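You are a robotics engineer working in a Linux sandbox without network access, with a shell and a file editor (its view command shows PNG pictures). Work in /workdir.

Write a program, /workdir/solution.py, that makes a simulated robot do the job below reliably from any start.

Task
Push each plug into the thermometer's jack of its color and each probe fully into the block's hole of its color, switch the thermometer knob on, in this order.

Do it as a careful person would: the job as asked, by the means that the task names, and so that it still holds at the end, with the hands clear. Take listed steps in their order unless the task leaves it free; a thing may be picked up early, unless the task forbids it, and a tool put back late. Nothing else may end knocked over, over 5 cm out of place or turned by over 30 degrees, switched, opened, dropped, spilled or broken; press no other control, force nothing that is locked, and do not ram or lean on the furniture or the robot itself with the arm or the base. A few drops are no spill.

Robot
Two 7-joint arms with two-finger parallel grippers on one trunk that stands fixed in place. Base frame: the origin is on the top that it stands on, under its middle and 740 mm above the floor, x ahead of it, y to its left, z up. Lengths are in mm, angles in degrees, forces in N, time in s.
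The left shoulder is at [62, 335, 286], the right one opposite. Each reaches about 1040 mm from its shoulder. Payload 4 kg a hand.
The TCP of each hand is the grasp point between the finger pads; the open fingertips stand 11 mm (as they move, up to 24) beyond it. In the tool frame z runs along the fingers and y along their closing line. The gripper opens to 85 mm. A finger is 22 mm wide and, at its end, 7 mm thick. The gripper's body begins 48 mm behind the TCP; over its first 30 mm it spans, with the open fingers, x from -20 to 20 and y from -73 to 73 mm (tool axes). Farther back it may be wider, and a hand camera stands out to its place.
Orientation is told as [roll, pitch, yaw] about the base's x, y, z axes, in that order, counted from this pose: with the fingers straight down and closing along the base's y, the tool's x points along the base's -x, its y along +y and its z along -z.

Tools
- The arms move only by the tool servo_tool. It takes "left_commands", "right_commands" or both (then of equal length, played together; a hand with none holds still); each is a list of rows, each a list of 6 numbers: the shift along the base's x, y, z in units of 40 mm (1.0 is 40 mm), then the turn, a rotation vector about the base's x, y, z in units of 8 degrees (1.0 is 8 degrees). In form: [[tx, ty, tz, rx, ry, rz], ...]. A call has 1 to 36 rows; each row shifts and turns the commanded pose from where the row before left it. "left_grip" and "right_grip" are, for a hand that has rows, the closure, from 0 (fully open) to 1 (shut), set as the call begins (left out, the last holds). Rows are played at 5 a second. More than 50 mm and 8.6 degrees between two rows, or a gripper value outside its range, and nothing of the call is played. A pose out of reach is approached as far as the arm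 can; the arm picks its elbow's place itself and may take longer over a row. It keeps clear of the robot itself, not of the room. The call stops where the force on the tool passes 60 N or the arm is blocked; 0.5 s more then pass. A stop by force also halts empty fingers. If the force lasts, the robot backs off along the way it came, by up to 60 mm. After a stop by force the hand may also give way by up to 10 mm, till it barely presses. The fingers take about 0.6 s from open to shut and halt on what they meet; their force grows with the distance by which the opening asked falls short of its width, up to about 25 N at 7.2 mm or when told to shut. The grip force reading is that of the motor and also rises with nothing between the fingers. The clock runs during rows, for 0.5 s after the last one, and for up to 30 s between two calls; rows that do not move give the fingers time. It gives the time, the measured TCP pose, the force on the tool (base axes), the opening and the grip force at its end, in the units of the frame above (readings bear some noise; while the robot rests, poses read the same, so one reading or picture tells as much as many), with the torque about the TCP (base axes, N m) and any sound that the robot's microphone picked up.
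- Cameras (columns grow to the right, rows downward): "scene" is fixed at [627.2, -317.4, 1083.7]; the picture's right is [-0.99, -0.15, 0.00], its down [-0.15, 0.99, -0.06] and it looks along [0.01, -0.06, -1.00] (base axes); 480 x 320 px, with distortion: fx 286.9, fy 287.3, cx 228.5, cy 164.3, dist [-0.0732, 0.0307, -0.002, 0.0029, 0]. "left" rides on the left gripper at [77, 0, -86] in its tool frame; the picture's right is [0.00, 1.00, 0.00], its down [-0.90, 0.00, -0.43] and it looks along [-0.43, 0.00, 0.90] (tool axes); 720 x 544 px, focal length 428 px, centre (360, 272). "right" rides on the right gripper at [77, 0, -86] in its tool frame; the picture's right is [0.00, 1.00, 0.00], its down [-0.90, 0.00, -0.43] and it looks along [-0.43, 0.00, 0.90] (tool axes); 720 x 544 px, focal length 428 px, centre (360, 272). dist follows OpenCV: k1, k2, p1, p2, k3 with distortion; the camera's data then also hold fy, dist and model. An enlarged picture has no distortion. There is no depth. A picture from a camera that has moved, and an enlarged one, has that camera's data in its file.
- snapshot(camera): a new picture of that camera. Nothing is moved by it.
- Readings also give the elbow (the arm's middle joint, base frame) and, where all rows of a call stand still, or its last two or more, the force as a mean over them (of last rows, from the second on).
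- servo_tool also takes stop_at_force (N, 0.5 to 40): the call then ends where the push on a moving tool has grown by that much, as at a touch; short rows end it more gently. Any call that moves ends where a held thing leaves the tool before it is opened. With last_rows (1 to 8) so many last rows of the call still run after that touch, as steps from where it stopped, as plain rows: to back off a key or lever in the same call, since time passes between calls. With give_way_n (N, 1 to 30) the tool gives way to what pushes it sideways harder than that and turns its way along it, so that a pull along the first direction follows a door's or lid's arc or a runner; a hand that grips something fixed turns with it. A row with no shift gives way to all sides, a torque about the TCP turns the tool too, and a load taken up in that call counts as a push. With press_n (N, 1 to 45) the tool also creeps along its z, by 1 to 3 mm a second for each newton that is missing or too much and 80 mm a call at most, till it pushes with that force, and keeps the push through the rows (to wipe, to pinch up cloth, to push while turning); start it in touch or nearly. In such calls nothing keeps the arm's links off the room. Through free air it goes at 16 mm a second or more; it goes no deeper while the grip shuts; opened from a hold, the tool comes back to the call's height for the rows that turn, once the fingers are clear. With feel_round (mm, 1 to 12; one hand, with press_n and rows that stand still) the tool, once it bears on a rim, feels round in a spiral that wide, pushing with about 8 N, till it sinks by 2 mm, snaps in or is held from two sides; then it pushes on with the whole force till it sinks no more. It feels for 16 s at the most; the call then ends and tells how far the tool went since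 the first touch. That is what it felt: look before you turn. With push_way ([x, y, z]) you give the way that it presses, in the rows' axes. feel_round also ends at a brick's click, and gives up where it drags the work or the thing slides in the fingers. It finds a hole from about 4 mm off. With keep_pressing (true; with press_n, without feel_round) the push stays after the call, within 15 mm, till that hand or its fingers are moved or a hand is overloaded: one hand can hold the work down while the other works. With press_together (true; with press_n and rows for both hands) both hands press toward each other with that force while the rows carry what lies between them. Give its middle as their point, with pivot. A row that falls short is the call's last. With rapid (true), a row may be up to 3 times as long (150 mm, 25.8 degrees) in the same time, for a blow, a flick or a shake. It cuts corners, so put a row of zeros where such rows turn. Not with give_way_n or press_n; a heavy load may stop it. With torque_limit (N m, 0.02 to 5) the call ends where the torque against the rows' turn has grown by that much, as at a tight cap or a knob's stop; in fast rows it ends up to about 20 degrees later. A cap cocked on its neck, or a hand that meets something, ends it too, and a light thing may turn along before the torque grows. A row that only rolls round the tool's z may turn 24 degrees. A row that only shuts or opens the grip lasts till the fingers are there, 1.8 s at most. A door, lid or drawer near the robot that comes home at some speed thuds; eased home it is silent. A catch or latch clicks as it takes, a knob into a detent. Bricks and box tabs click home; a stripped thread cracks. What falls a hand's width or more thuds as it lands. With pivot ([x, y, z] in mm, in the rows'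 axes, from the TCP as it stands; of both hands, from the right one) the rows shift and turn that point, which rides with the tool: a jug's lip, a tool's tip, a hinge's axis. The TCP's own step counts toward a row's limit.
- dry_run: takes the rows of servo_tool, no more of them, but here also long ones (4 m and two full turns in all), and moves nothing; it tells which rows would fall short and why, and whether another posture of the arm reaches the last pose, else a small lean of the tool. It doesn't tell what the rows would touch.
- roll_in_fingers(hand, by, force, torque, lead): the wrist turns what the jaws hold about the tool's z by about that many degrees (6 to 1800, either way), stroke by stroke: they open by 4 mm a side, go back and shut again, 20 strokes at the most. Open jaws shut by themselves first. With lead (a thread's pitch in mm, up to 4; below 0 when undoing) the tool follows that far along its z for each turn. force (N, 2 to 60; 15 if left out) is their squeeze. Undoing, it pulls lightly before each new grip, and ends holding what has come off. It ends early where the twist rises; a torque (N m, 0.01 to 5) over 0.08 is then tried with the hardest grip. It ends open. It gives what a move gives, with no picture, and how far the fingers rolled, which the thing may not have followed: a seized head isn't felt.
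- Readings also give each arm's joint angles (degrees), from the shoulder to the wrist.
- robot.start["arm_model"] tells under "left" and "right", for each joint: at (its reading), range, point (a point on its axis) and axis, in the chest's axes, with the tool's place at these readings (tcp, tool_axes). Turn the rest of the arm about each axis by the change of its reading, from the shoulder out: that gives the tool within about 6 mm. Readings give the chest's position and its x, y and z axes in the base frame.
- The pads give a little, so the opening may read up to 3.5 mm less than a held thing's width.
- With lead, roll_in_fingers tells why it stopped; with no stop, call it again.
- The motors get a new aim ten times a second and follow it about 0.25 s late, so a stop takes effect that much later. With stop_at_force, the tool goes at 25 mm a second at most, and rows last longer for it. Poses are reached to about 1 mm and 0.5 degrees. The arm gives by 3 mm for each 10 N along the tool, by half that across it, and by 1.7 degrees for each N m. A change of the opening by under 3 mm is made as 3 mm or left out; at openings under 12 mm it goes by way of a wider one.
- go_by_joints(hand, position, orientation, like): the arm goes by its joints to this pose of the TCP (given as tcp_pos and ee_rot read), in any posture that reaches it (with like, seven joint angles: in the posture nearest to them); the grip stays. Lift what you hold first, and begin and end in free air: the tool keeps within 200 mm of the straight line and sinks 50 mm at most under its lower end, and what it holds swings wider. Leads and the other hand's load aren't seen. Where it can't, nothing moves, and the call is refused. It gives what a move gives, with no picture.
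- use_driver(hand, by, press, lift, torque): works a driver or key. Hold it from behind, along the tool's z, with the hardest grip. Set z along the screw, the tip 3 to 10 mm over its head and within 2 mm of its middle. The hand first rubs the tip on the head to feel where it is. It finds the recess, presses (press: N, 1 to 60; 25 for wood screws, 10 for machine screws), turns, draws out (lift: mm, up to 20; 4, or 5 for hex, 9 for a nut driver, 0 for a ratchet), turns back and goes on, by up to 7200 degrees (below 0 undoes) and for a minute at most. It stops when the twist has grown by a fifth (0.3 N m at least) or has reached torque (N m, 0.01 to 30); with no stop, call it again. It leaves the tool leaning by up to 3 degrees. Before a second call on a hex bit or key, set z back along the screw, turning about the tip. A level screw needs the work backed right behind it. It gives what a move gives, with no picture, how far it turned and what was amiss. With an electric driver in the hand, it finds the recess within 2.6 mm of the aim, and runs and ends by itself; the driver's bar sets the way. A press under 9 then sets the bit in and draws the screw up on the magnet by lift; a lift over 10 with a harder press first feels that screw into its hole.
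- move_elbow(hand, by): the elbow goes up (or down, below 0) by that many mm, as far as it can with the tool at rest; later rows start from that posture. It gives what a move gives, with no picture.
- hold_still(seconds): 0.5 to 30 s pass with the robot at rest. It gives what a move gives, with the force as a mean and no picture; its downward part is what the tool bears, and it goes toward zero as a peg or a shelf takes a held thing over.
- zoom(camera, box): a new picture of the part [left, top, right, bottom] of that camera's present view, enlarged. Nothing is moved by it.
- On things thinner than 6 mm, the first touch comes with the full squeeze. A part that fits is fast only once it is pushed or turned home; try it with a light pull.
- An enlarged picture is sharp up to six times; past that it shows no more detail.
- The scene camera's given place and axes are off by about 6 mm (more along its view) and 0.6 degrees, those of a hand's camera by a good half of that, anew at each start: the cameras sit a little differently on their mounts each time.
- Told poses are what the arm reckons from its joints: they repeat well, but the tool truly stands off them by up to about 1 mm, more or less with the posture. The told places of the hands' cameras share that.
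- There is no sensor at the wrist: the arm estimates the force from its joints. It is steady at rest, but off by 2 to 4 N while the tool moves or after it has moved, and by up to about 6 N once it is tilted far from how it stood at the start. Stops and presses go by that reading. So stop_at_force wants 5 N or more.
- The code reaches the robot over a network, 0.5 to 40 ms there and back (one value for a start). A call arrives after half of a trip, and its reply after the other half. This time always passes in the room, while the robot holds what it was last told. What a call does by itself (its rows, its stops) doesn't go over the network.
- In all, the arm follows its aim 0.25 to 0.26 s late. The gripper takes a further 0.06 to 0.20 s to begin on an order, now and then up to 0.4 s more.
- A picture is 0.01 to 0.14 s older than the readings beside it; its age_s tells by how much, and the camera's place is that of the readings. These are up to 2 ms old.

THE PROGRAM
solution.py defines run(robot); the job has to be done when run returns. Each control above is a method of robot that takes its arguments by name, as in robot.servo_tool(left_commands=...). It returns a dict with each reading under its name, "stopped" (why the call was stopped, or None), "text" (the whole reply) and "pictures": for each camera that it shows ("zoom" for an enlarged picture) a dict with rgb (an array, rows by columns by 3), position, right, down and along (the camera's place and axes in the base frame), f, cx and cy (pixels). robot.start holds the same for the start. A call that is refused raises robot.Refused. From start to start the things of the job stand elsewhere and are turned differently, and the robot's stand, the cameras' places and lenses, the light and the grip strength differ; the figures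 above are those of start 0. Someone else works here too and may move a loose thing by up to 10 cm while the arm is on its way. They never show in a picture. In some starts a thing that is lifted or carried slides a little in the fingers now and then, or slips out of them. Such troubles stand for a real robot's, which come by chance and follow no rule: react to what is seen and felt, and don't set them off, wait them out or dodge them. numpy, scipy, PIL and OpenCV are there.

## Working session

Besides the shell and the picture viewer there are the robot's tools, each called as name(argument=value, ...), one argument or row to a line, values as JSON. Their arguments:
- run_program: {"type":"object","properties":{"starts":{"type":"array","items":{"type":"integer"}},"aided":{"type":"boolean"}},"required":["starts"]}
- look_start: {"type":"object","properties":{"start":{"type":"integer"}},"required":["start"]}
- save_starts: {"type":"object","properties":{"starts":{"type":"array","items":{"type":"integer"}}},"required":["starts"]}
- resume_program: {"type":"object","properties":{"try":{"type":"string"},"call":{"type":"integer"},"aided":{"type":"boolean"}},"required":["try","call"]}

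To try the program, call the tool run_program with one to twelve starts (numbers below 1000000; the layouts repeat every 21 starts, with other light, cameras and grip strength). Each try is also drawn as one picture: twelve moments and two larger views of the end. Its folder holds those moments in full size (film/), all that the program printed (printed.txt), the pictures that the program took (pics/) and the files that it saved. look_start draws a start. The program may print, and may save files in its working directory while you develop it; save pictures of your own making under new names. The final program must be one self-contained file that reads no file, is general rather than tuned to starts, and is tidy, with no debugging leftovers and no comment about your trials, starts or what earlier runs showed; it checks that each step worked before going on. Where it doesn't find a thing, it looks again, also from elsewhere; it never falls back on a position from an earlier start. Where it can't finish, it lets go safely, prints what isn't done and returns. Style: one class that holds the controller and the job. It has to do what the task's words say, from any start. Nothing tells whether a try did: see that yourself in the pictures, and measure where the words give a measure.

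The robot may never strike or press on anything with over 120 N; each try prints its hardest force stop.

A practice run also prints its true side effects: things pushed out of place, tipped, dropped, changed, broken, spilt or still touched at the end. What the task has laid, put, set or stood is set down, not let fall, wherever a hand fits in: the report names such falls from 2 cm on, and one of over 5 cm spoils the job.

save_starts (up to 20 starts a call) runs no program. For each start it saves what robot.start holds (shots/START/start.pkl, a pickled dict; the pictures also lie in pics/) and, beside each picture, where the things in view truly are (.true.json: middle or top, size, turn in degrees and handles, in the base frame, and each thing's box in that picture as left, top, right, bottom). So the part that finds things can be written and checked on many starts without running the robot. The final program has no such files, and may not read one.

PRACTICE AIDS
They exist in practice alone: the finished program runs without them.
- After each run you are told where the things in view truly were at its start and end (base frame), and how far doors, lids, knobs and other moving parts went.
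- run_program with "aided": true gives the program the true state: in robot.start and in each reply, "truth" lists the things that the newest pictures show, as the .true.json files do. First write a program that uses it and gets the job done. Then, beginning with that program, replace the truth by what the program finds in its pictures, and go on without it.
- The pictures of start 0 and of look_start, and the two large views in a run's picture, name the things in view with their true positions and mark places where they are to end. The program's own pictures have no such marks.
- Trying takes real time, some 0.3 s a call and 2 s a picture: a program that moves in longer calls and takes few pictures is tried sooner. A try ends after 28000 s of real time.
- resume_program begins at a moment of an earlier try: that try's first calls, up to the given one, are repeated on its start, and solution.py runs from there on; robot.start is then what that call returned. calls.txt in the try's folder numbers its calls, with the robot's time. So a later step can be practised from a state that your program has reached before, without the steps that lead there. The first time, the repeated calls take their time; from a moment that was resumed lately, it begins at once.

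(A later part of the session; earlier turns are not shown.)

```bash
cd /workdir && sed -n 271,520p src/e_job.py; cat src/z_dev.py src/x_order.py src/x_one.py
```

```text
        tcp, axes = self.upright(hole + 0.8 * UP, back)
        self.settle((tcp, axes), self.tip(self.held))
        turns = np.linspace(0, 3, 46)
        spiral = np.minimum(turns / 2, 1)[:, None] * radius * self.heading(self.bearing(back) + 360 * turns)
        self.play([(tcp + offset, axes) for offset in spiral])
        self.shift(15 * UP)

    def aim(self, brushing):
        """Brings the held part's tip just over its socket, and returns the socket's place.

        Cords are first brushed off the socket if `brushing`, a radius, says so or one shows there.
        """
        colour, kind = self.held.colour, self.held.kind
        for farther in (0, 50):
            hole = self.socket(self.racks[kind], colour)
            back = self.approach_side(hole)
            poses = [self.upright(hole + (55 + farther / 2) * UP + distance * back, back)
                     for distance in range((90 if kind == "plug" else 145) + farther, 40, -15)]
            self.travel(next((pose for pose in poses if self.posture(pose, 10) is not None), poses[-1]),
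                        self.CARRY_HEIGHT[kind])
            first = self.look()
            if kind in self.update_racks(first):
                break
        hole, brushed = self.socket(self.racks[kind], colour), 0
        for chance in range(5, -1, -1):
            back = self.approach_side(hole)
            offset = 7 * np.cross(UP, back) + 5 * back if kind == "probe" else -4 * back
            self.travel(self.upright(hole + 24 * UP + offset, back), self.tcp[2])
            second = self.look()
            seen = self.find_hole(second, colour, hole)
            hole = hole if seen is None else seen
            before, part = self.tip(self.held), self.fit_held(first, second, hole)
            if part.misfit > 250:
                raise self.Setback("it does not sit well in the fingers")
            self.held = self.in_tool(part, second.tool)
            if chance and np.linalg.norm(np.cross(self.tip(self.held) - before, self.held.axis)) > 5:
                continue
            if not brushing and brushed < 2 and self.cord_near(second, colour, hole):
                brushing = 12 if kind == "plug" else 14 + 8 * brushed
            self.touch_top(hole, back, (1, -1) if brushing else (-1,))
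            if not (brushing and chance):
                break
            self.brush(hole, back, brushing)
            brushing, brushed = 0, brushed + 1
        self.settle(self.upright(hole + 4 * UP, back), self.tip(self.held))
        return hole

    def enter(self, hole):
        """Lowers the held part's tip and feels it into the hole. True if it went in."""
        height, inside = self.tip_height(hole), -3.5 if self.held.kind == "plug" else -6.5
        if not self.lower(height + 9, height - 3) or self.tip_height(hole) < inside:
            return True
        rim = self.tcp[2]
        self.play([], rest=3, press_n=10, feel_round=4, push_way=[0, 0, -1])
        return self.tip_height(hole) < inside and rim - self.tcp[2] > 2.5

    def press_home(self, hole, force, unloaded):
        """Presses the held part down, yielding to side forces, and rocks it while it sticks."""
        pin, share = self.PARTS[self.held.kind].pin, 1.0 if self.held.kind == "plug" else 0.5
        if self.tip_height(hole) > 12 - pin:
            self.shift(-(self.tip_height(hole) + pin - 6) * UP, 4, stop_at_force=12)
        ahead = self.unit(self.axes[:, 2] * (1, 1, 0))
        tilts = [share * (pitch * np.cross(UP, ahead) + roll * ahead) for pitch, roll in self.ROCKING]
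        rocked = np.zeros(3)
        for _ in range(16):
            spin = Rotation.from_rotvec(tilts[0] - rocked, degrees=True).as_matrix()
            give = np.clip((self.force - unloaded) * (0.4, 0.4, 0), -1.5, 1.5)
            pose, rocked, height = (hole + spin @ (self.tcp - hole) + give, spin @ self.axes), tilts[0], self.tcp[2]
            self.play(self.between((self.tcp, self.axes), pose, np.zeros(3), 2, 1.5), rest=5,
                      press_n=force + unloaded[2], push_way=[0, 0, -1])
            if self.force[2] - unloaded[2] < 0.7 * force or self.snapped and height - self.tcp[2] > 2:
                continue
            if self.snapped or len(tilts) == 1 or self.tip_height(hole) < -pin - 4:
                break
            tilts.pop(0)
        self.ease_off()

    def release(self, back):
        """Lets go of a part in its socket and draws back. Returns how far it stands out, if seen."""
        (colour, kind), self.held = (self.held.colour, self.held.kind), None
        self.seated.add((colour, kind))
        self.open_to(self.held_width + 13)
        self.shift(10 * UP)
        self.shift(-45 * self.axes[:, 2])
        sightings = [self.look()]
        self.update_racks(sightings[0])
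        sightings = [(sightings[0], self.racks[kind])]
        end = self.seated_part(colour, kind).centre + self.PARTS[kind].half * UP
        poses = [(end + 38 * UP + distance * back, self.leaning(UP, back, lean))
                 for lean, distance in product((16, 24, 32), (120, 90))]
        self.move(next((pose for pose in poses if self.posture(pose, 6) is not None), (self.tcp, self.axes)), rest=1)
        view = self.look()
        self.update_racks(view)
        return self.standing_out(sightings + [(view, self.racks[kind])], colour, kind)

    def finish(self, hole):
        """Checks that the held part is home, and presses it again if not.

        Returns True with the hand clear, or False with the part in the hand, to be drawn out.
        """
        held, back = self.held, self.unit(-self.axes[:, 2] * (1, 1, 0))
        for force in (19, 23, None):
            axes, home = self.axes, self.tcp - (self.tip_height(hole) + self.PARTS[held.kind].pin) * UP
            out = self.release(back)
            print(held.colour, self.snapped, out, end="; ")
            if (out is None and self.snapped) or (out is not None and out < 1.6):
                return True
            if out is None:
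                self.seated.remove((held.colour, held.kind))
                raise self.Setback("it did not stay in its socket")
            # A plug that has snapped in holds harder than the thermometer weighs.
            if force is None and self.snapped and held.kind == "plug":
                print(f"The {held.colour} plug has snapped in but may stand {out} mm proud.")
                return True
            self.move((home + (out + 10) * UP - 45 * axes[:, 2], axes))
            self.settle((home + out * UP, axes), np.zeros(3))
            unloaded = self.force
            self.play([], rest=4, right_grip=1.0)
            self.held = held
            self.seated.remove((held.colour, held.kind))
            if force is None or self.snapped and held.kind == "probe":
                return False
            self.press_home(hole, force, unloaded)

    def draw_out(self, hole):
        """Lifts the held part out of its socket, yielding to side forces."""
        self.ease_off()
        for _ in range(12):
            rise = min(28 - self.tip_height(hole), 20)
            if rise < 3:
                break
            self.shift(rise * UP, 5, give_way_n=4)
        self.check_hold()

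    def seat(self):
        """Stands the held part over its socket, pushes it home and lets go of it."""
        colour, kind = self.held.colour, self.held.kind
        self.draw_forward()
        for brushing in (0, 0, 12, 12) if kind == "plug" else (0, 16, 22, 28, 20, 28):
            hole, self.snapped, unloaded = self.aim(brushing), False, self.force
            if self.enter(hole):
                self.press_home(hole, 16, unloaded)
                out = 0 if self.snapped else self.standing_out([(self.look(), self.racks[kind])], colour, kind)
                if out is not None and out < self.PARTS[kind].pin - 4 and self.finish(hole):
                    return
            self.draw_out(hole)
        raise self.Setback("it does not go home")

    def install(self, name):
        """Seats one part, after laying it down in a better place where that is needed."""
        self.open_to(85)
        self.sweep([name])
        for _ in range(4):
            final = self.take(name, True)
            if final:
                return self.seat()
            if final is None:
                self.tow(name)
            else:
                self.lay_down()
        raise self.Setback("it does not come to lie well")

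    def recover(self):
        """After a setback, lays down what the hand still holds."""
        if self.held and self.opening > 0.6 * self.held_width:
            self.lay_down()
        self.held = None

    def install_all(self, names):
        """Seats the parts in turn. One that fails twice waits till the others are done."""
        for _ in range(3):
            for name, _ in product(names, range(2)):
                if name not in self.seated:
                    try:
                        self.install(name)
                    except self.Setback as trouble:
                        print(f"The {name[0]} {name[1]}: {trouble}.")
                        self.recover()
        if not self.seated.issuperset(names):
            raise self.Setback("a part could not be seated")

    def lead_order(self):
        """The colours, side by side and from the thermometer outward, so that no cord is drawn
        over a plug that still lies on the table."""
        meter = self.racks["plug"]
        self.sweep([(colour, "plug") for colour in meter.order])
        along = {colour: (part.centre - meter.centre) @ self.table.along
                 for kind in ("probe", "plug") for (colour, other), part in self.loose.items() if other == kind}
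        return sorted(meter.order, key=lambda colour: (along.get(colour, np.inf) > 0, abs(along.get(colour, np.inf))))

    # ------------------------------------------------------------------ the knob

    def find_knob(self):
        """The knob's top, and how far it is turned from ON, by the white mark on its bar."""
        meter = self.racks["plug"]
        view = self.look_at(self.on_rack(meter, *self.KNOB_PLACE), 230, 10)
        self.update_racks(view)
        meter = self.racks["plug"]
        top = self.on_rack(meter, *self.KNOB_PLACE) + (self.KNOB_TOP - meter.top) * UP
        centres = self.plane_grid(top, 3, 0.5).reshape(-1, 1, 3)
        best = (0.0,)
        for angle in range(-30, 121):
            along, across = self.heading(meter.yaw + angle), self.heading(meter.yaw + angle + 90)
            line = centres + np.outer(np.arange(3, 12.5), along)
            mark, left, right = (self.sample(view, view.shade, line + side * across) for side in (0, 3, -3))
            contrast = np.minimum(mark - np.maximum(left, right), 1.5).mean(1)
            best = max(best, (contrast.max(), angle, *centres[contrast.argmax(), 0]))
        if best[0] < 0.3:
            raise self.Setback("the knob's mark is not to be seen")
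        return top, best[1]

    def switch_on(self):
        """Turns the knob by its bar till its mark points at ON."""
        for _ in range(4):
            self.open_to(85)
            top, angle = self.find_knob()
            if abs(angle) < 10:
                return
            self.open_to(30)
            for flip in (0, 180):
                poses = [(top + 17 * UP, self.leaning(self.heading(self.racks["plug"].yaw + flip + now), UP, 0))
                         for now in (angle, -4)]
                if all(self.posture(pose, 10) is not None for pose in poses):
                    break
            self.travel((poses[0][0] + 45 * UP, poses[0][1]), self.safe_height())
            self.settle((poses[0][0] + 14 * UP, poses[0][1]), np.zeros(3))
            self.look()
            if not self.lower(14, 14):
                self.play([], rest=4, right_grip=1.0)
                self.play(self.between((self.tcp, self.axes), poses[1], np.zeros(3), 20, 4), torque_limit=0.5)
                self.open_to(30)
            self.shift(70 * UP)
        raise self.Setback("the knob does not turn to ON")

    def run(self):
        self.robot.go_by_joints(hand="left", position=[150, 20, 420], orientation=[0, 0, -30],
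                                like=[70, 0, 0, 100, 0, 80, 120])
        self.survey()
        order = self.lead_order()
        self.install_all([(colour, "plug") for colour in order])
        self.install_all([(colour, "probe") for colour in reversed(order)])
        self.switch_on()
        self.go_home()


def run(robot):
    ThermometerJob(robot).run()


# ---------------- dev wrapper
import time, functools, traceback, pickle
np.set_printoptions(precision=1, suppress=True, linewidth=220)
_U=np.array([1,-1,0])/2**.5;_V=np.array([1,1,0])/2**.5
def _uv(p): p=np.asarray(p,float); return np.array([p@_U,p@_V,p[2]])
_f=open('log.txt','w')
def LOG(*a): print(*a,file=_f,flush=True)
def _fmt(x):
    if isinstance(x,Record):
        d=vars(x)
        if 'axis' in d: return '<%s %s c=%s hd=%.0f sl=%.0f%s>'%(x.colour,x.kind,_uv(x.centre),ThermometerJob.wrap(ThermometerJob.bearing(x.axis)+45),np.degrees(np.arcsin(np.clip(x.axis[2],-1,1))),' m=%.2f'%x.misfit if 'misfit' in d else '')
        if 'lean' in d: return '<grip %d %d %d r%d cost %.0f>'%(x.lean,x.twist,x.slide,x.roll,d.get('cost',-1))
        if 'rays' in d: return '<view %s>'%d.get('n')
        if 'order' in d: return '<rack %s %s %.1f>'%(x.kind,_uv(x.centre),x.yaw+45)
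    if isinstance(x,(tuple,list)): return '('+','.join(map(_fmt,x))+')'
    if isinstance(x,np.ndarray) and x.shape==(3,): return str(_uv(x))
    if isinstance(x,float): return '%.2f'%x
    return str(x)
class _Robot:
    def __init__(s,r): s.r=r; s.n=0; s.start=r.start; s.Refused=r.Refused; s.truth={}
    def __getattr__(s,name):
        def call(**k):
            s.n+=1
            out=getattr(s.r,name)(**k)
            for t in out.get('truth') or []: s.truth[t['name']]=t
            if 'right_tcp_pos' in out:
                kk={a:(len(b) if 'commands' in a else round(b,2) if isinstance(b,float) else b) for a,b in k.items()}
                LOG('    #%d t=%.0f'%(s.n,out['t']),name[:5],*['%s=%s'%(a.replace('right_','')[:7],b) for a,b in kk.items()],_uv(out['right_tcp_pos']),'q',np.round(out['right_joint angles']).astype(int),'F',_uv(out.get('right_mean force',out['right_force'])),'w',out['right_grip_width'],(out['stopped'] or '')[:90],*[l for l in out['text'].split('\n') if 'heard' in l])
            else: LOG('    #%d'%s.n,name,k.get('camera'))
            return out
        return call
def _wrap(name):
    f=getattr(ThermometerJob,name)
    @functools.wraps(f)
    def g(self,*a,**k):
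        if name in _ENTER: LOG('>',name,_fmt(a))
        try: r=f(self,*a,**k)
        except ThermometerJob.Setback as e:
            if not hasattr(e,'logged'): LOG('!!',name,e); e.logged=1
            raise
        if name=='look':
            r.n=self.robot.n; self._last=r.tool
            pickle.dump(dict(tcp=self.tcp,axes=self.axes,opening=self.opening,mount=self.mount,held=self.held,racks=dict(self.racks),seated=set(self.seated),table=self.table,truth=dict(self.robot.truth)),open('state_%03d.pkl'%r.n,'wb'))
        elif name in _EXIT:
            LOG('<',name,_fmt(r))
            p=r[0] if name=='inspect' else r
            if isinstance(p,Record) and hasattr(p,'axis'):
                t=self.robot.truth.get(p.colour+' '+p.kind)
                if t: LOG('  truth',_uv(t['centre']),'hd',t['yaw']+135,'tilt',t.get('tilt'),'err',_uv(p.centre-p.axis*(2 if p.kind=='plug' else 30)-t['centre']))
        if name=='touch_top':
            p=self.in_room(self.held,(self.tcp,self.axes)); h=self.held; tc=self._last[0]+self._last[1]@h.centre; ax=self._last[1]@h.axis
            t=self.robot.truth.get(p.colour+' '+p.kind)
            if t: LOG('  touched err',_uv(tc-ax*(2 if p.kind=='plug' else 30)-t['centre']))
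        if name=='survey': LOG('mount',self.mount,_fmt(list(self.racks.values())),self.table.yaw)
        if name=='sweep': LOG('loose',_fmt(list(self.loose.values())))
        return r
    setattr(ThermometerJob,name,g)
_ENTER="survey sweep brush draw_out inspect hover pick lay_down seat install switch_on tow go_home".split()
_EXIT='inspect choose_grip fit_held calibrate find_hole cord_near standing_out find_knob enter hover lead_order'.split()
for _n in set(_ENTER+_EXIT+['look','touch_top']):
    if hasattr(ThermometerJob,_n): _wrap(_n)
def run(robot):
    t=time.time()
    try: ThermometerJob(_Robot(robot)).run()
    except Exception as e: print('ENDED',repr(e)[:80]); LOG(traceback.format_exc())
    print('real %.0f s'%(time.time()-t))

_run0=ThermometerJob.run
def _run(self):
    _run0(self); self.look_at(self.table_point(0,230),330,10)
ThermometerJob.run=_run

def _one(self):
    import pickle
    vars(self).update({k:v for k,v in pickle.loads(STATE).items() if k in('mount','racks','seated','table')})
    if HELD:
        self.held=self.in_tool(self.seated_part(*HELD),(self.tcp,self.axes)); self.held_width=2*self.PARTS[HELD[1]].radius; self.seated.discard(HELD); self.snapped=True
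        self.source=self.seated_part(*HELD); self.upward=self.unit(UP*0+[-0.54,0,-0.84]); hole=self.socket(self.racks[HELD[1]],HELD[0])
    exec(CODE,globals(),locals())
ThermometerJob.run=_one
```

run_program(
  starts=[0,1,4,8,10,17,9,3,12,2,6,7],
  aided=true,
)

```text
start 0: the program ran to its end; ended at 1186 s after 670 calls; force stops 0; side effects: none; picture: runs/019_start0/film.png
truly, at the start (base frame, mm): red lead middle [872.0, -500.0, 2.0]; red plug middle [793.0, -599.0, 6.0], turned -49.0 degrees; red probe middle [738.0, -589.0, 7.0], turned -49.0 degrees; yellow lead middle [829.0, -430.0, 2.0]; yellow plug middle [749.0, -528.0, 6.0], turned -48.0 degrees; yellow probe middle [695.0, -518.0, 7.0], turned -48.0 degrees; green lead middle [477.0, -141.0, 2.0]; green plug middle [405.0, -246.0, 6.0], turned -44.0 degrees; green probe middle [351.0, -240.0, 7.0], turned -44.0 degrees; blue lead middle [939.0, -522.0, 2.0]; blue plug middle [893.0, -640.0, 6.0], turned -31.0 degrees; blue probe middle [838.0, -647.0, 7.0], turned -31.0 degrees; purple lead middle [573.0, -187.0, 2.0]; purple plug middle [492.0, -285.0, 6.0], turned -49.0 degrees; purple probe middle [438.0, -275.0, 7.0], turned -49.0 degrees; thermometer knob middle [666.0, -441.0, 43.0], turned to 0.0 degrees (shut 0.0, open 90.0)
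truly, at the end (base frame, mm): red lead middle [670.0, -318.0, 102.0]; red plug middle [594.0, -290.0, 46.0], turned -45.0 degrees; red probe middle [675.0, -233.0, 70.0], turned 167.0 degrees; yellow lead middle [713.0, -322.0, 102.0]; yellow plug middle [623.0, -321.0, 46.0], turned -59.0 degrees; yellow probe middle [700.0, -266.0, 70.0], turned -57.0 degrees; green lead middle [681.0, -254.0, 106.0]; green plug middle [651.0, -351.0, 46.0], turned -39.0 degrees; green probe middle [726.0, -299.0, 70.0], turned -47.0 degrees; blue lead middle [773.0, -333.0, 86.0]; blue plug middle [680.0, -382.0, 46.0], turned -39.0 degrees; blue probe middle [752.0, -332.0, 70.0], turned -115.0 degrees; purple lead middle [707.0, -330.0, 105.0]; purple plug middle [708.0, -413.0, 46.0], turned -54.0 degrees; purple probe middle [778.0, -365.0, 70.0], turned -112.0 degrees; thermometer knob middle [666.0, -444.0, 43.0], turned to 90.0 degrees (shut 0.0, open 90.0)
truly, parts that move: thermometer knob turns from 0 (shut) to 90 (open) degrees: 0 at the start, 0 to 90 on the way, 90 at the end
purple True 1.5; green True 1.5; yellow True 1.0; red True 1.0; blue True 0.5; blue True 0.5; red True 0.0; yellow True -1.5; green True 0.0; purple True 0.5; real 1751 s

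start 1: the program ran to its end; ended at 927 s after 574 calls; force stops 0; side effects: none; picture: runs/019_start1/film.png
truly, at the start (base frame, mm): red lead middle [849.0, -498.0, 2.0]; red plug middle [788.0, -608.0, 6.0], turned -39.0 degrees; red probe middle [732.0, -607.0, 7.0], turned -39.0 degrees; yellow lead middle [836.0, -367.0, 2.0]; yellow plug middle [798.0, -488.0, 6.0], turned -27.0 degrees; yellow probe middle [744.0, -498.0, 7.0], turned -27.0 degrees; green lead middle [579.0, -88.0, 2.0]; green plug middle [504.0, -190.0, 6.0], turned -46.0 degrees; green probe middle [450.0, -183.0, 7.0], turned -46.0 degrees; blue lead middle [990.0, -508.0, 2.0]; blue plug middle [937.0, -622.0, 6.0], turned -35.0 degrees; blue probe middle [882.0, -626.0, 7.0], turned -35.0 degrees; purple lead middle [580.0, -186.0, 2.0]; purple plug middle [504.0, -287.0, 6.0], turned -46.0 degrees; purple probe middle [450.0, -279.0, 7.0], turned -46.0 degrees; thermometer knob middle [660.0, -455.0, 43.0], turned to 0.0 degrees (shut 0.0, open 90.0)
truly, at the end (base frame, mm): red lead middle [643.0, -418.0, 63.0]; red plug middle [578.0, -307.0, 46.0], turned -53.0 degrees; red probe middle [562.0, -485.0, 7.0], turned 70.0 degrees; yellow lead middle [687.0, -333.0, 104.0]; yellow plug middle [609.0, -335.0, 46.0], turned -52.0 degrees; yellow probe middle [672.0, -251.0, 70.0], turned -63.0 degrees; green lead middle [722.0, -295.0, 84.0]; green plug middle [639.0, -364.0, 46.0], turned -47.0 degrees; green probe middle [698.0, -284.0, 70.0], turned -169.0 degrees; blue lead middle [764.0, -370.0, 89.0]; blue plug middle [670.0, -393.0, 46.0], turned -51.0 degrees; blue probe middle [724.0, -317.0, 70.0], turned -76.0 degrees; purple lead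 middle [706.0, -334.0, 102.0]; purple plug middle [700.0, -422.0, 46.0], turned -50.0 degrees; purple probe middle [750.0, -350.0, 70.0], turned -168.0 degrees; thermometer knob middle [660.0, -456.0, 43.0], turned to 0.0 degrees (shut 0.0, open 90.0)
truly, parts that move: thermometer knob turns from 0 (shut) to 90 (open) degrees: 0 at the start, 0 to 0 on the way, 0 at the end
purple True 1.5; green True 1.0; yellow True 2.0; yellow True 2.0; yellow True 2.0; The yellow plug has snapped in but may stand 2.0 mm proud.
red True 1.0; blue True 0.5; blue True 0.5; The red probe: the hand cannot come to its socket.
The red probe: the hand does not get where it is sent.
yellow True -0.5; green False 4.0; green True 0.0; purple True 1.0; The red probe: the hand does not get where it is sent.
The red probe: the hand does not get where it is sent.
The red probe: the hand does not get where it is sent.
The red probe: the hand does not get where it is sent.
ENDED Setback('a part could not be seated')
real 1088 s

start 4: the program ran to its end; ended at 810 s after 466 calls; force stops 0; side effects: th yellow probe is still touched; th red probe is still touched; th red lead is still touched; picture: runs/019_start4/film.png
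truly, at the start (base frame, mm): red lead middle [862.0, -489.0, 2.0]; red plug middle [794.0, -596.0, 6.0], turned -42.0 degrees; red probe middle [738.0, -591.0, 7.0], turned -42.0 degrees; yellow lead middle [809.0, -405.0, 2.0]; yellow plug middle [752.0, -518.0, 6.0], turned -36.0 degrees; yellow probe middle [698.0, -520.0, 7.0], turned -36.0 degrees; green lead middle [485.0, -105.0, 2.0]; green plug middle [436.0, -222.0, 6.0], turned -32.0 degrees; green probe middle [382.0, -227.0, 7.0], turned -32.0 degrees; blue lead middle [956.0, -502.0, 2.0]; blue plug middle [898.0, -614.0, 6.0], turned -37.0 degrees; blue probe middle [843.0, -615.0, 7.0], turned -37.0 degrees; purple lead middle [530.0, -179.0, 2.0]; purple plug middle [484.0, -297.0, 6.0], turned -31.0 degrees; purple probe middle [429.0, -304.0, 7.0], turned -31.0 degrees; thermometer knob middle [654.0, -453.0, 43.0], turned to 0.0 degrees (shut 0.0, open 90.0)
truly, at the end (base frame, mm): red lead middle [643.0, -316.0, 132.0]; red probe middle [635.0, -248.0, 151.0], turned -151.0 degrees; yellow lead middle [710.0, -279.0, 150.0]; yellow probe middle [678.0, -245.0, 163.0], turned -105.0 degrees; green lead middle [579.0, -267.0, 39.0]; green plug middle [634.0, -368.0, 46.0], turned -48.0 degrees; green probe middle [372.0, -198.0, 7.0], turned 77.0 degrees; blue lead middle [720.0, -366.0, 133.0]; blue probe middle [760.0, -243.0, 134.0], turned -25.0 degrees; purple lead middle [628.0, -306.0, 33.0]; purple plug middle [694.0, -426.0, 46.0], turned -38.0 degrees; purple probe middle [414.0, -295.0, 7.0], turned -72.0 degrees; thermometer knob middle [654.0, -459.0, 43.0], turned to 0.0 degrees (shut 0.0, open 90.0); probe block middle [714.0, -248.0, 110.0], turned 2.0 degrees; meat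 thermometer middle [614.0, -388.0, 17.0], turned -44.0 degrees
truly, parts that move: thermometer knob turns from 0 (shut) to 90 (open) degrees: 0 at the start, 0 to 0 on the way, 0 at the end
purple True 1.0; green True 1.0; yellow True 1.0; red True 1.0; blue True 1.0; blue True -0.5; red True 0.5; yellow False 4.0; yellow False 2.5; yellow False 2.5; The yellow probe: the hand cannot come to its socket.
ENDED Setback('there is no free spot to lay it down')
real 1163 s

start 8: the program ran to its end; ended at 697 s after 392 calls; force stops 0; side effects: th block tipped; picture: runs/019_start8/film.png
truly, at the start (base frame, mm): red lead middle [881.0, -444.0, 2.0]; red plug middle [823.0, -556.0, 6.0], turned -35.0 degrees; red probe middle [768.0, -559.0, 7.0], turned -35.0 degrees; yellow lead middle [813.0, -426.0, 2.0]; yellow plug middle [739.0, -529.0, 6.0], turned -45.0 degrees; yellow probe middle [685.0, -523.0, 7.0], turned -45.0 degrees; green lead middle [503.0, -115.0, 2.0]; green plug middle [436.0, -222.0, 6.0], turned -42.0 degrees; green probe middle [381.0, -218.0, 7.0], turned -42.0 degrees; blue lead middle [954.0, -449.0, 2.0]; blue plug middle [940.0, -575.0, 6.0], turned -16.0 degrees; blue probe middle [889.0, -596.0, 7.0], turned -16.0 degrees; purple lead middle [561.0, -198.0, 2.0]; purple plug middle [494.0, -306.0, 6.0], turned -41.0 degrees; purple probe middle [440.0, -303.0, 7.0], turned -41.0 degrees; thermometer knob middle [654.0, -453.0, 43.0], turned to 0.0 degrees (shut 0.0, open 90.0)
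truly, at the end (base frame, mm): red lead middle [576.0, -413.0, 102.0]; red plug middle [550.0, -335.0, 46.0], turned -25.0 degrees; red probe middle [557.0, -360.0, 129.0], turned 45.0 degrees; yellow lead middle [698.0, -352.0, 27.0]; yellow plug middle [586.0, -357.0, 46.0], turned -33.0 degrees; yellow probe middle [681.0, -518.0, 7.0], turned -31.0 degrees; green lead middle [574.0, -277.0, 29.0]; green plug middle [621.0, -381.0, 46.0], turned -38.0 degrees; green probe middle [392.0, -195.0, 7.0], turned 76.0 degrees; blue lead middle [691.0, -342.0, 91.0]; blue plug middle [656.0, -404.0, 46.0], turned 118.0 degrees; blue probe middle [664.0, -314.0, 81.0], turned -57.0 degrees; purple lead middle [625.0, -307.0, 26.0]; purple plug middle [691.0, -427.0, 46.0], turned -61.0 degrees; purple probe middle [414.0, -303.0, 7.0], turned -70.0 degrees; thermometer knob middle [657.0, -467.0, 43.0], turned to 0.0 degrees (shut 0.0, open 90.0)
truly, parts that move: thermometer knob turns from 0 (shut) to 90 (open) degrees: 0 at the start, 0 to 0 on the way, 0 at the end
purple True 1.0; green True 1.5; yellow True 0.5; red True 0.5; blue True 0.5; blue True 0.0; red True 2.5; The red probe: the hand does not get where it is sent.
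ENDED Setback('it slipped from the fingers')
real 786 s

start 10: the program ran to its end; ended at 1303 s after 817 calls; force stops 0; side effects: none; picture: runs/019_start10/film.png
truly, at the start (base frame, mm): red lead middle [841.0, -501.0, 2.0]; red plug middle [776.0, -610.0, 6.0], turned -41.0 degrees; red probe middle [721.0, -607.0, 7.0], turned -41.0 degrees; yellow lead middle [821.0, -390.0, 2.0]; yellow plug middle [767.0, -504.0, 6.0], turned -35.0 degrees; yellow probe middle [712.0, -507.0, 7.0], turned -35.0 degrees; green lead middle [525.0, -117.0, 2.0]; green plug middle [454.0, -221.0, 6.0], turned -44.0 degrees; green probe middle [399.0, -216.0, 7.0], turned -44.0 degrees; blue lead middle [964.0, -551.0, 2.0]; blue plug middle [881.0, -648.0, 6.0], turned -50.0 degrees; blue probe middle [827.0, -636.0, 7.0], turned -50.0 degrees; purple lead middle [542.0, -191.0, 2.0]; purple plug middle [481.0, -302.0, 6.0], turned -38.0 degrees; purple probe middle [427.0, -303.0, 7.0], turned -38.0 degrees; thermometer knob middle [652.0, -444.0, 43.0], turned to 0.0 degrees (shut 0.0, open 90.0)
truly, at the end (base frame, mm): red lead middle [677.0, -304.0, 115.0]; yellow lead middle [682.0, -479.0, 66.0]; yellow probe middle [548.0, -482.0, 7.0], turned 47.0 degrees; green lead middle [702.0, -303.0, 84.0]; green plug middle [666.0, -407.0, 46.0], turned -46.0 degrees; green probe middle [685.0, -305.0, 70.0], turned -113.0 degrees; blue lead middle [759.0, -417.0, 65.0]; purple lead middle [709.0, -355.0, 98.0]; purple plug middle [729.0, -463.0, 46.0], turned -65.0 degrees; purple probe middle [765.0, -329.0, 70.0], turned -79.0 degrees; thermometer knob middle [690.0, -498.0, 43.0], turned to 0.0 degrees (shut 0.0, open 90.0);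 meat thermometer middle [647.0, -429.0, 17.0], turned -42.0 degrees; probe block middle [685.0, -305.0, 40.0], turned -16.0 degrees
truly, parts that move: thermometer knob turns from 0 (shut) to 90 (open) degrees: 0 at the start, 0 to 0 on the way, 0 at the end
purple True 2.0; purple True 1.0; green True 1.5; yellow True 1.0; red True 0.0; blue True 0.5; blue True -0.5; red True -1.0; The yellow probe: the hand does not get where it is sent.
The yellow probe: the hand does not get where it is sent.
green True 4.5; green True 3.0; green False 4.0; green False 5.0; green False 3.5; green False 3.5; green True 3.0; green False 2.0; green True -2.0; purple True 1.0; The yellow probe: the fingers did not close on it alone.
The yellow probe: the hand does not get where it is sent.
The yellow probe: the hand does not get where it is sent.
The yellow probe: the hand does not get where it is sent.
ENDED Setback('a part could not be seated')
real 1679 s

start 17: the program ran to its end; ended at 941 s after 565 calls; force stops 0; side effects: none; picture: runs/019_start17/film.png
truly, at the start (base frame, mm): red lead middle [913.0, -429.0, 2.0]; red plug middle [853.0, -541.0, 6.0], turned -38.0 degrees; red probe middle [797.0, -540.0, 7.0], turned -38.0 degrees; yellow lead middle [823.0, -376.0, 2.0]; yellow plug middle [773.0, -493.0, 6.0], turned -33.0 degrees; yellow probe middle [718.0, -498.0, 7.0], turned -33.0 degrees; green lead middle [592.0, -64.0, 2.0]; green plug middle [519.0, -162.0, 6.0], turned -60.0 degrees; green probe middle [469.0, -142.0, 7.0], turned -60.0 degrees; blue lead middle [939.0, -499.0, 2.0]; blue plug middle [907.0, -621.0, 6.0], turned -24.0 degrees; blue probe middle [853.0, -634.0, 7.0], turned -24.0 degrees; purple lead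 middle [535.0, -186.0, 3.0]; purple plug middle [469.0, -285.0, 6.0], turned -30.0 degrees; purple probe middle [415.0, -293.0, 7.0], turned -30.0 degrees; thermometer knob middle [663.0, -443.0, 43.0], turned to 0.0 degrees (shut 0.0, open 90.0)
truly, at the end (base frame, mm): red lead middle [590.0, -245.0, 85.0]; red plug middle [597.0, -283.0, 46.0], turned -62.0 degrees; red probe middle [659.0, -216.0, 70.0], turned 120.0 degrees; yellow lead middle [700.0, -324.0, 105.0]; yellow plug middle [624.0, -315.0, 46.0], turned -47.0 degrees; yellow probe middle [686.0, -248.0, 70.0], turned -98.0 degrees; green lead middle [659.0, -258.0, 118.0]; green plug middle [652.0, -347.0, 46.0], turned -58.0 degrees; green probe middle [714.0, -280.0, 70.0], turned -61.0 degrees; blue lead middle [746.0, -377.0, 78.0]; blue plug middle [679.0, -379.0, 46.0], turned -37.0 degrees; blue probe middle [741.0, -312.0, 70.0], turned -113.0 degrees; purple lead middle [685.0, -335.0, 105.0]; purple plug middle [706.0, -411.0, 46.0], turned -55.0 degrees; purple probe middle [768.0, -344.0, 70.0], turned -133.0 degrees; thermometer knob middle [662.0, -440.0, 43.0], turned to 90.0 degrees (shut 0.0, open 90.0)
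truly, parts that move: thermometer knob turns from 0 (shut) to 90 (open) degrees: 0 at the start, 0 to 90 on the way, 90 at the end
purple True 2.0; purple True 1.0; green True 2.0; green True 2.5; green True 2.5; The green plug has snapped in but may stand 2.5 mm proud.
yellow True 2.0; yellow True 2.0; yellow True 2.0; The yellow plug has snapped in but may stand 2.0 mm proud.
red True 1.0; blue True 1.5; blue True 0.0; red True -0.5; yellow True -0.5; green True 0.0; purple True 0.5; real 1221 s

start 9: the program ran to its end; ended at 1241 s after 675 calls; force stops 0; side effects: none; picture: runs/019_start9/film.png
truly, at the start (base frame, mm): red lead middle [946.0, -433.0, 3.0]; red plug middle [865.0, -526.0, 6.0], turned -47.0 degrees; red probe middle [810.0, -517.0, 7.0], turned -47.0 degrees; yellow lead middle [784.0, -444.0, 2.0]; yellow plug middle [717.0, -547.0, 6.0], turned -34.0 degrees; yellow probe middle [663.0, -551.0, 7.0], turned -34.0 degrees; green lead middle [484.0, -100.0, 2.0]; green plug middle [433.0, -216.0, 6.0], turned -33.0 degrees; green probe middle [378.0, -220.0, 7.0], turned -33.0 degrees; blue lead middle [916.0, -499.0, 2.0]; blue plug middle [914.0, -625.0, 6.0], turned -11.0 degrees; blue probe middle [865.0, -651.0, 7.0], turned -11.0 degrees; purple lead middle [538.0, -193.0, 2.0]; purple plug middle [477.0, -304.0, 6.0], turned -38.0 degrees; purple probe middle [423.0, -305.0, 7.0], turned -38.0 degrees; thermometer knob middle [663.0, -442.0, 43.0], turned to 0.0 degrees (shut 0.0, open 90.0)
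truly, at the end (base frame, mm): red lead middle [667.0, -268.0, 117.0]; red plug middle [572.0, -291.0, 46.0], turned -47.0 degrees; red probe middle [653.0, -224.0, 70.0], turned -125.0 degrees; yellow lead middle [700.0, -323.0, 91.0]; yellow plug middle [604.0, -318.0, 46.0], turned -52.0 degrees; yellow probe middle [682.0, -255.0, 72.0], turned -94.0 degrees; green lead middle [656.0, -251.0, 97.0]; green plug middle [636.0, -346.0, 46.0], turned -43.0 degrees; green probe middle [711.0, -285.0, 70.0], turned -148.0 degrees; blue lead middle [709.0, -348.0, 83.0]; blue plug middle [668.0, -373.0, 46.0], turned -65.0 degrees; blue probe middle [739.0, -316.0, 70.0], turned -20.0 degrees; purple lead middle [690.0, -328.0, 98.0]; purple plug middle [700.0, -400.0, 46.0], turned -41.0 degrees; purple probe middle [768.0, -347.0, 70.0], turned -103.0 degrees; thermometer knob middle [662.0, -436.0, 43.0], turned to 90.0 degrees (shut 0.0, open 90.0)
truly, parts that move: thermometer knob turns from 0 (shut) to 90 (open) degrees: 0 at the start, 0 to 90 on the way, 90 at the end
purple True 1.5; green True 1.0; yellow True 1.5; red True 0.5; blue True 0.5; blue True 0.5; The red probe: the hand does not get where it is sent.
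red True 0.0; yellow False 2.0; yellow False 1.5; green True -0.5; purple True 0.0; real 1751 s

start 3: the program ran to its end; ended at 1581 s after 841 calls; force stops 0; side effects: none; picture: runs/019_start3/film.png
truly, at the start (base frame, mm): red lead middle [879.0, -479.0, 2.0]; red plug middle [804.0, -581.0, 6.0], turned -46.0 degrees; red probe middle [749.0, -573.0, 7.0], turned -46.0 degrees; yellow lead middle [870.0, -369.0, 2.0]; yellow plug middle [816.0, -483.0, 6.0], turned -35.0 degrees; yellow probe middle [762.0, -487.0, 7.0], turned -35.0 degrees; green lead middle [524.0, -114.0, 2.0]; green plug middle [445.0, -213.0, 6.0], turned -48.0 degrees; green probe middle [391.0, -204.0, 7.0], turned -48.0 degrees; blue lead middle [1026.0, -483.0, 4.0]; blue plug middle [966.0, -586.0, 6.0], turned -72.0 degrees; blue probe middle [920.0, -556.0, 7.0], turned -72.0 degrees; purple lead middle [577.0, -154.0, 2.0]; purple plug middle [512.0, -262.0, 6.0], turned -41.0 degrees; purple probe middle [457.0, -260.0, 7.0], turned -41.0 degrees; thermometer knob middle [641.0, -459.0, 43.0], turned to 0.0 degrees (shut 0.0, open 90.0)
truly, at the end (base frame, mm): red lead middle [724.0, -338.0, 72.0]; red plug middle [727.0, -392.0, 51.0], turned -68.0 degrees; red probe middle [668.0, -231.0, 70.0], turned -89.0 degrees; yellow lead middle [756.0, -340.0, 108.0]; yellow plug middle [748.0, -428.0, 50.0], turned -71.0 degrees; yellow probe middle [696.0, -262.0, 71.0], turned -76.0 degrees; green lead middle [731.0, -345.0, 74.0]; green plug middle [769.0, -464.0, 49.0], turned -66.0 degrees; green probe middle [724.0, -293.0, 71.0], turned -20.0 degrees; blue lead middle [801.0, -386.0, 96.0]; blue plug middle [790.0, -501.0, 48.0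], turned -101.0 degrees; blue probe middle [753.0, -324.0, 70.0], turned 104.0 degrees; purple lead middle [762.0, -404.0, 57.0]; purple plug middle [810.0, -537.0, 47.0], turned -62.0 degrees; purple probe middle [781.0, -355.0, 70.0], turned -134.0 degrees; thermometer knob middle [763.0, -558.0, 44.0], turned to 0.0 degrees (shut 0.0, open 90.0)
truly, parts that move: thermometer knob turns from 0 (shut) to 90 (open) degrees: 0 at the start, 0 to 0 on the way, 0 at the end
purple True 1.0; green True 0.0; yellow True 1.0; red True 1.5; blue True 0.0; The blue probe: the hand does not get where it is sent.
blue True 0.0; The red probe: the hand cannot come to its socket.
red True -0.5; yellow True 0.0; green False 2.0; green True 1.5; purple False 32.0; purple True 0.0; ENDED Setback('the hand does not get where it is sent')
real 2271 s

start 12: the program ran to its end; ended at 986 s after 584 calls; force stops 0; side effects: th yellow probe is still touched; th yellow lead is still touched; picture: runs/019_start12/film.png
truly, at the start (base frame, mm): red lead middle [871.0, -473.0, 2.0]; red plug middle [806.0, -582.0, 6.0], turned -41.0 degrees; red probe middle [750.0, -579.0, 7.0], turned -41.0 degrees; yellow lead middle [812.0, -416.0, 2.0]; yellow plug middle [744.0, -523.0, 6.0], turned -41.0 degrees; yellow probe middle [690.0, -520.0, 7.0], turned -41.0 degrees; green lead middle [528.0, -69.0, 2.0]; green plug middle [464.0, -178.0, 6.0], turned -40.0 degrees; green probe middle [409.0, -176.0, 7.0], turned -40.0 degrees; blue lead middle [1015.0, -497.0, 2.0]; blue plug middle [950.0, -603.0, 6.0], turned -72.0 degrees; blue probe middle [904.0, -572.0, 7.0], turned -72.0 degrees; purple lead middle [566.0, -141.0, 2.0]; purple plug middle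 [507.0, -253.0, 6.0], turned -37.0 degrees; purple probe middle [453.0, -254.0, 7.0], turned -37.0 degrees; thermometer knob middle [649.0, -449.0, 43.0], turned to 0.0 degrees (shut 0.0, open 90.0)
truly, at the end (base frame, mm): red lead middle [625.0, -230.0, 106.0]; red plug middle [530.0, -328.0, 46.0], turned -67.0 degrees; red probe middle [737.0, -182.0, 76.0], turned -178.0 degrees; yellow lead middle [458.0, -348.0, 135.0]; yellow plug middle [535.0, -370.0, 46.0], turned -93.0 degrees; yellow probe middle [388.0, -306.0, 179.0], turned 73.0 degrees; green lead middle [545.0, -283.0, 39.0]; green plug middle [541.0, -412.0, 46.0], turned -80.0 degrees; green probe middle [393.0, -147.0, 7.0], turned -125.0 degrees; blue lead middle [559.0, -341.0, 108.0]; blue plug middle [546.0, -453.0, 46.0], turned -91.0 degrees; blue probe middle [646.0, -269.0, 70.0], turned -88.0 degrees; purple lead middle [571.0, -363.0, 37.0]; purple plug middle [551.0, -495.0, 46.0], turned -74.0 degrees; purple probe middle [421.0, -229.0, 7.0], turned -103.0 degrees; thermometer knob middle [499.0, -496.0, 43.0], turned to 0.0 degrees (shut 0.0, open 90.0)
truly, parts that move: thermometer knob turns from 0 (shut) to 90 (open) degrees: 0 at the start, 0 to 0 on the way, 0 at the end
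purple True 2.0; purple True 1.5; green True 2.0; green True 2.5; green True 1.5; yellow True 2.0; yellow True 3.0; yellow True 3.0; The yellow plug has snapped in but may stand 3.0 mm proud.
red True 1.0; blue True 1.0; blue True 0.5; red False 2.5; red False 2.0; red True 2.0; The red probe: it slipped from the fingers.
The red probe: it is not to be seen.
The yellow probe: its tip does not meet the socket.
ENDED Setback('the hand does not get where it is sent')
real 1292 s

start 2: the program ran to its end; ended at 1282 s after 721 calls; force stops 0; side effects: none; picture: runs/019_start2/film.png
truly, at the start (base frame, mm): red lead middle [869.0, -426.0, 3.0]; red plug middle [835.0, -551.0, 6.0], turned -27.0 degrees; red probe middle [782.0, -558.0, 7.0], turned -31.0 degrees; yellow lead middle [825.0, -437.0, 3.0]; yellow plug middle [739.0, -530.0, 6.0], turned -42.0 degrees; yellow probe middle [686.0, -516.0, 7.0], turned -49.0 degrees; green lead middle [530.0, -63.0, 2.0]; green plug middle [483.0, -181.0, 6.0], turned -31.0 degrees; green probe middle [429.0, -188.0, 7.0], turned -31.0 degrees; blue lead middle [944.0, -547.0, 2.0]; blue plug middle [881.0, -656.0, 6.0], turned -40.0 degrees; blue probe middle [825.0, -654.0, 7.0], turned -40.0 degrees; purple lead middle [561.0, -220.0, 2.0]; purple plug middle [474.0, -316.0, 6.0], turned -63.0 degrees; purple probe middle [425.0, -294.0, 7.0], turned -63.0 degrees; thermometer knob middle [663.0, -445.0, 43.0], turned to 0.0 degrees (shut 0.0, open 90.0)
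truly, at the end (base frame, mm): red lead middle [664.0, -301.0, 97.0]; red plug middle [576.0, -297.0, 46.0], turned -52.0 degrees; red probe middle [642.0, -218.0, 70.0], turned -170.0 degrees; yellow lead middle [699.0, -303.0, 75.0]; yellow plug middle [608.0, -325.0, 46.0], turned -51.0 degrees; yellow probe middle [704.0, -196.0, 7.0], turned -150.0 degrees; green lead middle [647.0, -263.0, 97.0]; green plug middle [639.0, -353.0, 46.0], turned -44.0 degrees; green probe middle [695.0, -282.0, 70.0], turned 158.0 degrees; blue lead middle [719.0, -378.0, 82.0]; blue plug middle [671.0, -381.0, 46.0], turned -103.0 degrees; blue probe middle [722.0, -315.0, 70.0], turned -119.0 degrees; purple lead middle [681.0, -339.0, 97.0]; purple plug middle [702.0, -409.0, 46.0], turned -69.0 degrees; purple probe middle [749.0, -347.0, 70.0], turned -149.0 degrees; thermometer knob middle [663.0, -444.0, 43.0], turned to 0.0 degrees (shut 0.0, open 90.0)
truly, parts that move: thermometer knob turns from 0 (shut) to 90 (open) degrees: 0 at the start, 0 to 0 on the way, 0 at the end
purple True 1.0; green True 1.0; yellow True 2.0; yellow True 3.0; yellow True 1.5; red True 0.5; blue True 1.0; blue True 0.5; red True 0.5; The yellow probe: it slipped from the fingers.
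The yellow probe: it is not to be seen.
green True 1.0; purple True 0.0; The yellow probe: there is no way to grip it.
The yellow probe: there is no way to grip it.
The yellow probe: there is no way to grip it.
The yellow probe: there is no way to grip it.
ENDED Setback('a part could not be seated')
real 1830 s

start 6: the program ran to its end; ended at 567 s after 333 calls; force stops 0; side effects: th unit tipped; th block tipped; th red probe on the floor; th yellow probe on the floor; th purple probe on the floor; th purple plug does not stay where it was left; picture: runs/019_start6/film.png
truly, at the start (base frame, mm): red lead middle [888.0, -435.0, 2.0]; red plug middle [831.0, -548.0, 6.0], turned -36.0 degrees; red probe middle [776.0, -549.0, 7.0], turned -36.0 degrees; yellow lead middle [835.0, -404.0, 2.0]; yellow plug middle [763.0, -508.0, 6.0], turned -44.0 degrees; yellow probe middle [708.0, -503.0, 7.0], turned -44.0 degrees; green lead middle [524.0, -55.0, 2.0]; green plug middle [493.0, -177.0, 6.0], turned -24.0 degrees; green probe middle [440.0, -191.0, 7.0], turned -24.0 degrees; blue lead middle [1023.0, -480.0, 4.0]; blue plug middle [966.0, -588.0, 6.0], turned -64.0 degrees; blue probe middle [916.0, -565.0, 7.0], turned -64.0 degrees; purple lead middle [583.0, -184.0, 2.0]; purple plug middle [509.0, -289.0, 6.0], turned -51.0 degrees; purple probe middle [456.0, -278.0, 7.0], turned -51.0 degrees; thermometer knob middle [659.0, -458.0, 43.0], turned to 0.0 degrees (shut 0.0, open 90.0)
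truly, at the end (base frame, mm): red lead middle [367.0, -450.0, 28.0]; red plug middle [410.0, -337.0, 74.0], turned -97.0 degrees; red probe middle [511.0, -536.0, -8.0], turned 168.0 degrees; yellow lead middle [335.0, -436.0, -11.0]; yellow plug middle [402.0, -376.0, 59.0], turned -114.0 degrees; yellow probe middle [285.0, -433.0, -238.0], turned 88.0 degrees; green lead middle [521.0, -380.0, 15.0]; green plug middle [395.0, -415.0, 45.0], turned -102.0 degrees; green probe middle [684.0, -235.0, 7.0], turned 114.0 degrees; blue lead middle [506.0, -477.0, 54.0]; blue plug middle [387.0, -453.0, 29.0], turned -102.0 degrees; blue probe middle [566.0, -492.0, 34.0], turned 47.0 degrees; purple lead middle [474.0, -373.0, 25.0]; purple plug middle [379.0, -491.0, 15.0], turned -150.0 degrees; purple probe middle [450.0, -240.0, 7.0], turned -89.0 degrees; thermometer knob middle [332.0, -471.0, 3.0], turned to 0.0 degrees (shut 0.0, open 90.0)
truly, parts that move: thermometer knob turns from 0 (shut) to 90 (open) degrees: 0 at the start, 0 to 0 on the way, 0 at the end
purple True 1.0; green True 2.0; green True 1.5; yellow True 3.0; yellow True 3.0; yellow True 3.0; The yellow plug has snapped in but may stand 3.0 mm proud.
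red True 1.5; blue True 1.0; blue True 3.0; The blue probe: the hand cannot come to its socket.
ENDED Setback('it slipped from the fingers')
real 666 s

start 7: the program ran to its end; ended at 1681 s after 909 calls; force stops 0; side effects: th block tipped; th green probe is still touched; th yellow lead is still touched; th green lead is still touched; picture: runs/019_start7/film.png
truly, at the start (base frame, mm): red lead middle [890.0, -477.0, 2.0]; red plug middle [813.0, -578.0, 6.0], turned -47.0 degrees; red probe middle [758.0, -569.0, 7.0], turned -47.0 degrees; yellow lead middle [881.0, -359.0, 2.0]; yellow plug middle [809.0, -457.0, 6.0], turned -48.0 degrees; yellow probe middle [756.0, -448.0, 7.0], turned -48.0 degrees; green lead middle [538.0, -36.0, 2.0]; green plug middle [505.0, -158.0, 6.0], turned -25.0 degrees; green probe middle [452.0, -171.0, 7.0], turned -25.0 degrees; blue lead middle [916.0, -542.0, 2.0]; blue plug middle [854.0, -652.0, 6.0], turned -39.0 degrees; blue probe middle [799.0, -651.0, 7.0], turned -39.0 degrees; purple lead middle [573.0, -157.0, 2.0]; purple plug middle [508.0, -266.0, 6.0], turned -40.0 degrees; purple probe middle [454.0, -265.0, 7.0], turned -40.0 degrees; thermometer knob middle [653.0, -453.0, 43.0], turned to 0.0 degrees (shut 0.0, open 90.0)
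truly, at the end (base frame, mm): red lead middle [545.0, -447.0, 80.0]; red plug middle [497.0, -389.0, 46.0], turned -28.0 degrees; red probe middle [534.0, -359.0, 50.0], turned -48.0 degrees; yellow lead middle [519.0, -468.0, 115.0]; yellow plug middle [531.0, -414.0, 46.0], turned -51.0 degrees; yellow probe middle [566.0, -386.0, 52.0], turned 157.0 degrees; green lead middle [498.0, -459.0, 133.0]; green plug middle [565.0, -439.0, 46.0], turned -41.0 degrees; green probe middle [488.0, -457.0, 158.0], turned 35.0 degrees; blue lead middle [589.0, -462.0, 67.0]; blue plug middle [599.0, -463.0, 46.0], turned -37.0 degrees; blue probe middle [635.0, -434.0, 50.0], turned -48.0 degrees; purple lead middle [559.0, -478.0, 109.0]; purple plug middle [633.0, -488.0, 46.0], turned -35.0 degrees; purple probe middle [669.0, -459.0, 51.0], turned -147.0 degrees; thermometer knob middle [597.0, -527.0, 43.0], turned to 0.0 degrees (shut 0.0, open 90.0)
truly, parts that move: thermometer knob turns from 0 (shut) to 90 (open) degrees: 0 at the start, 0 to 0 on the way, 0 at the end
purple True 2.0; purple True 2.0; purple True 2.0; The purple plug has snapped in but may stand 2.0 mm proud.
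green True 1.5; yellow True 3.0; yellow True 3.0; yellow True 1.5; red True 0.0; blue True 1.0; blue True -0.5; The red probe: the hand does not get where it is sent.
red True -0.5; yellow True -0.5; green False 4.0; green True 2.5; The green probe: it does not go home.
The green probe: it slipped from the fingers.
purple True 0.0; The green probe: it does not sit well in the fingers.
ENDED Setback('the hand does not get where it is sent')
real 2872 s
```

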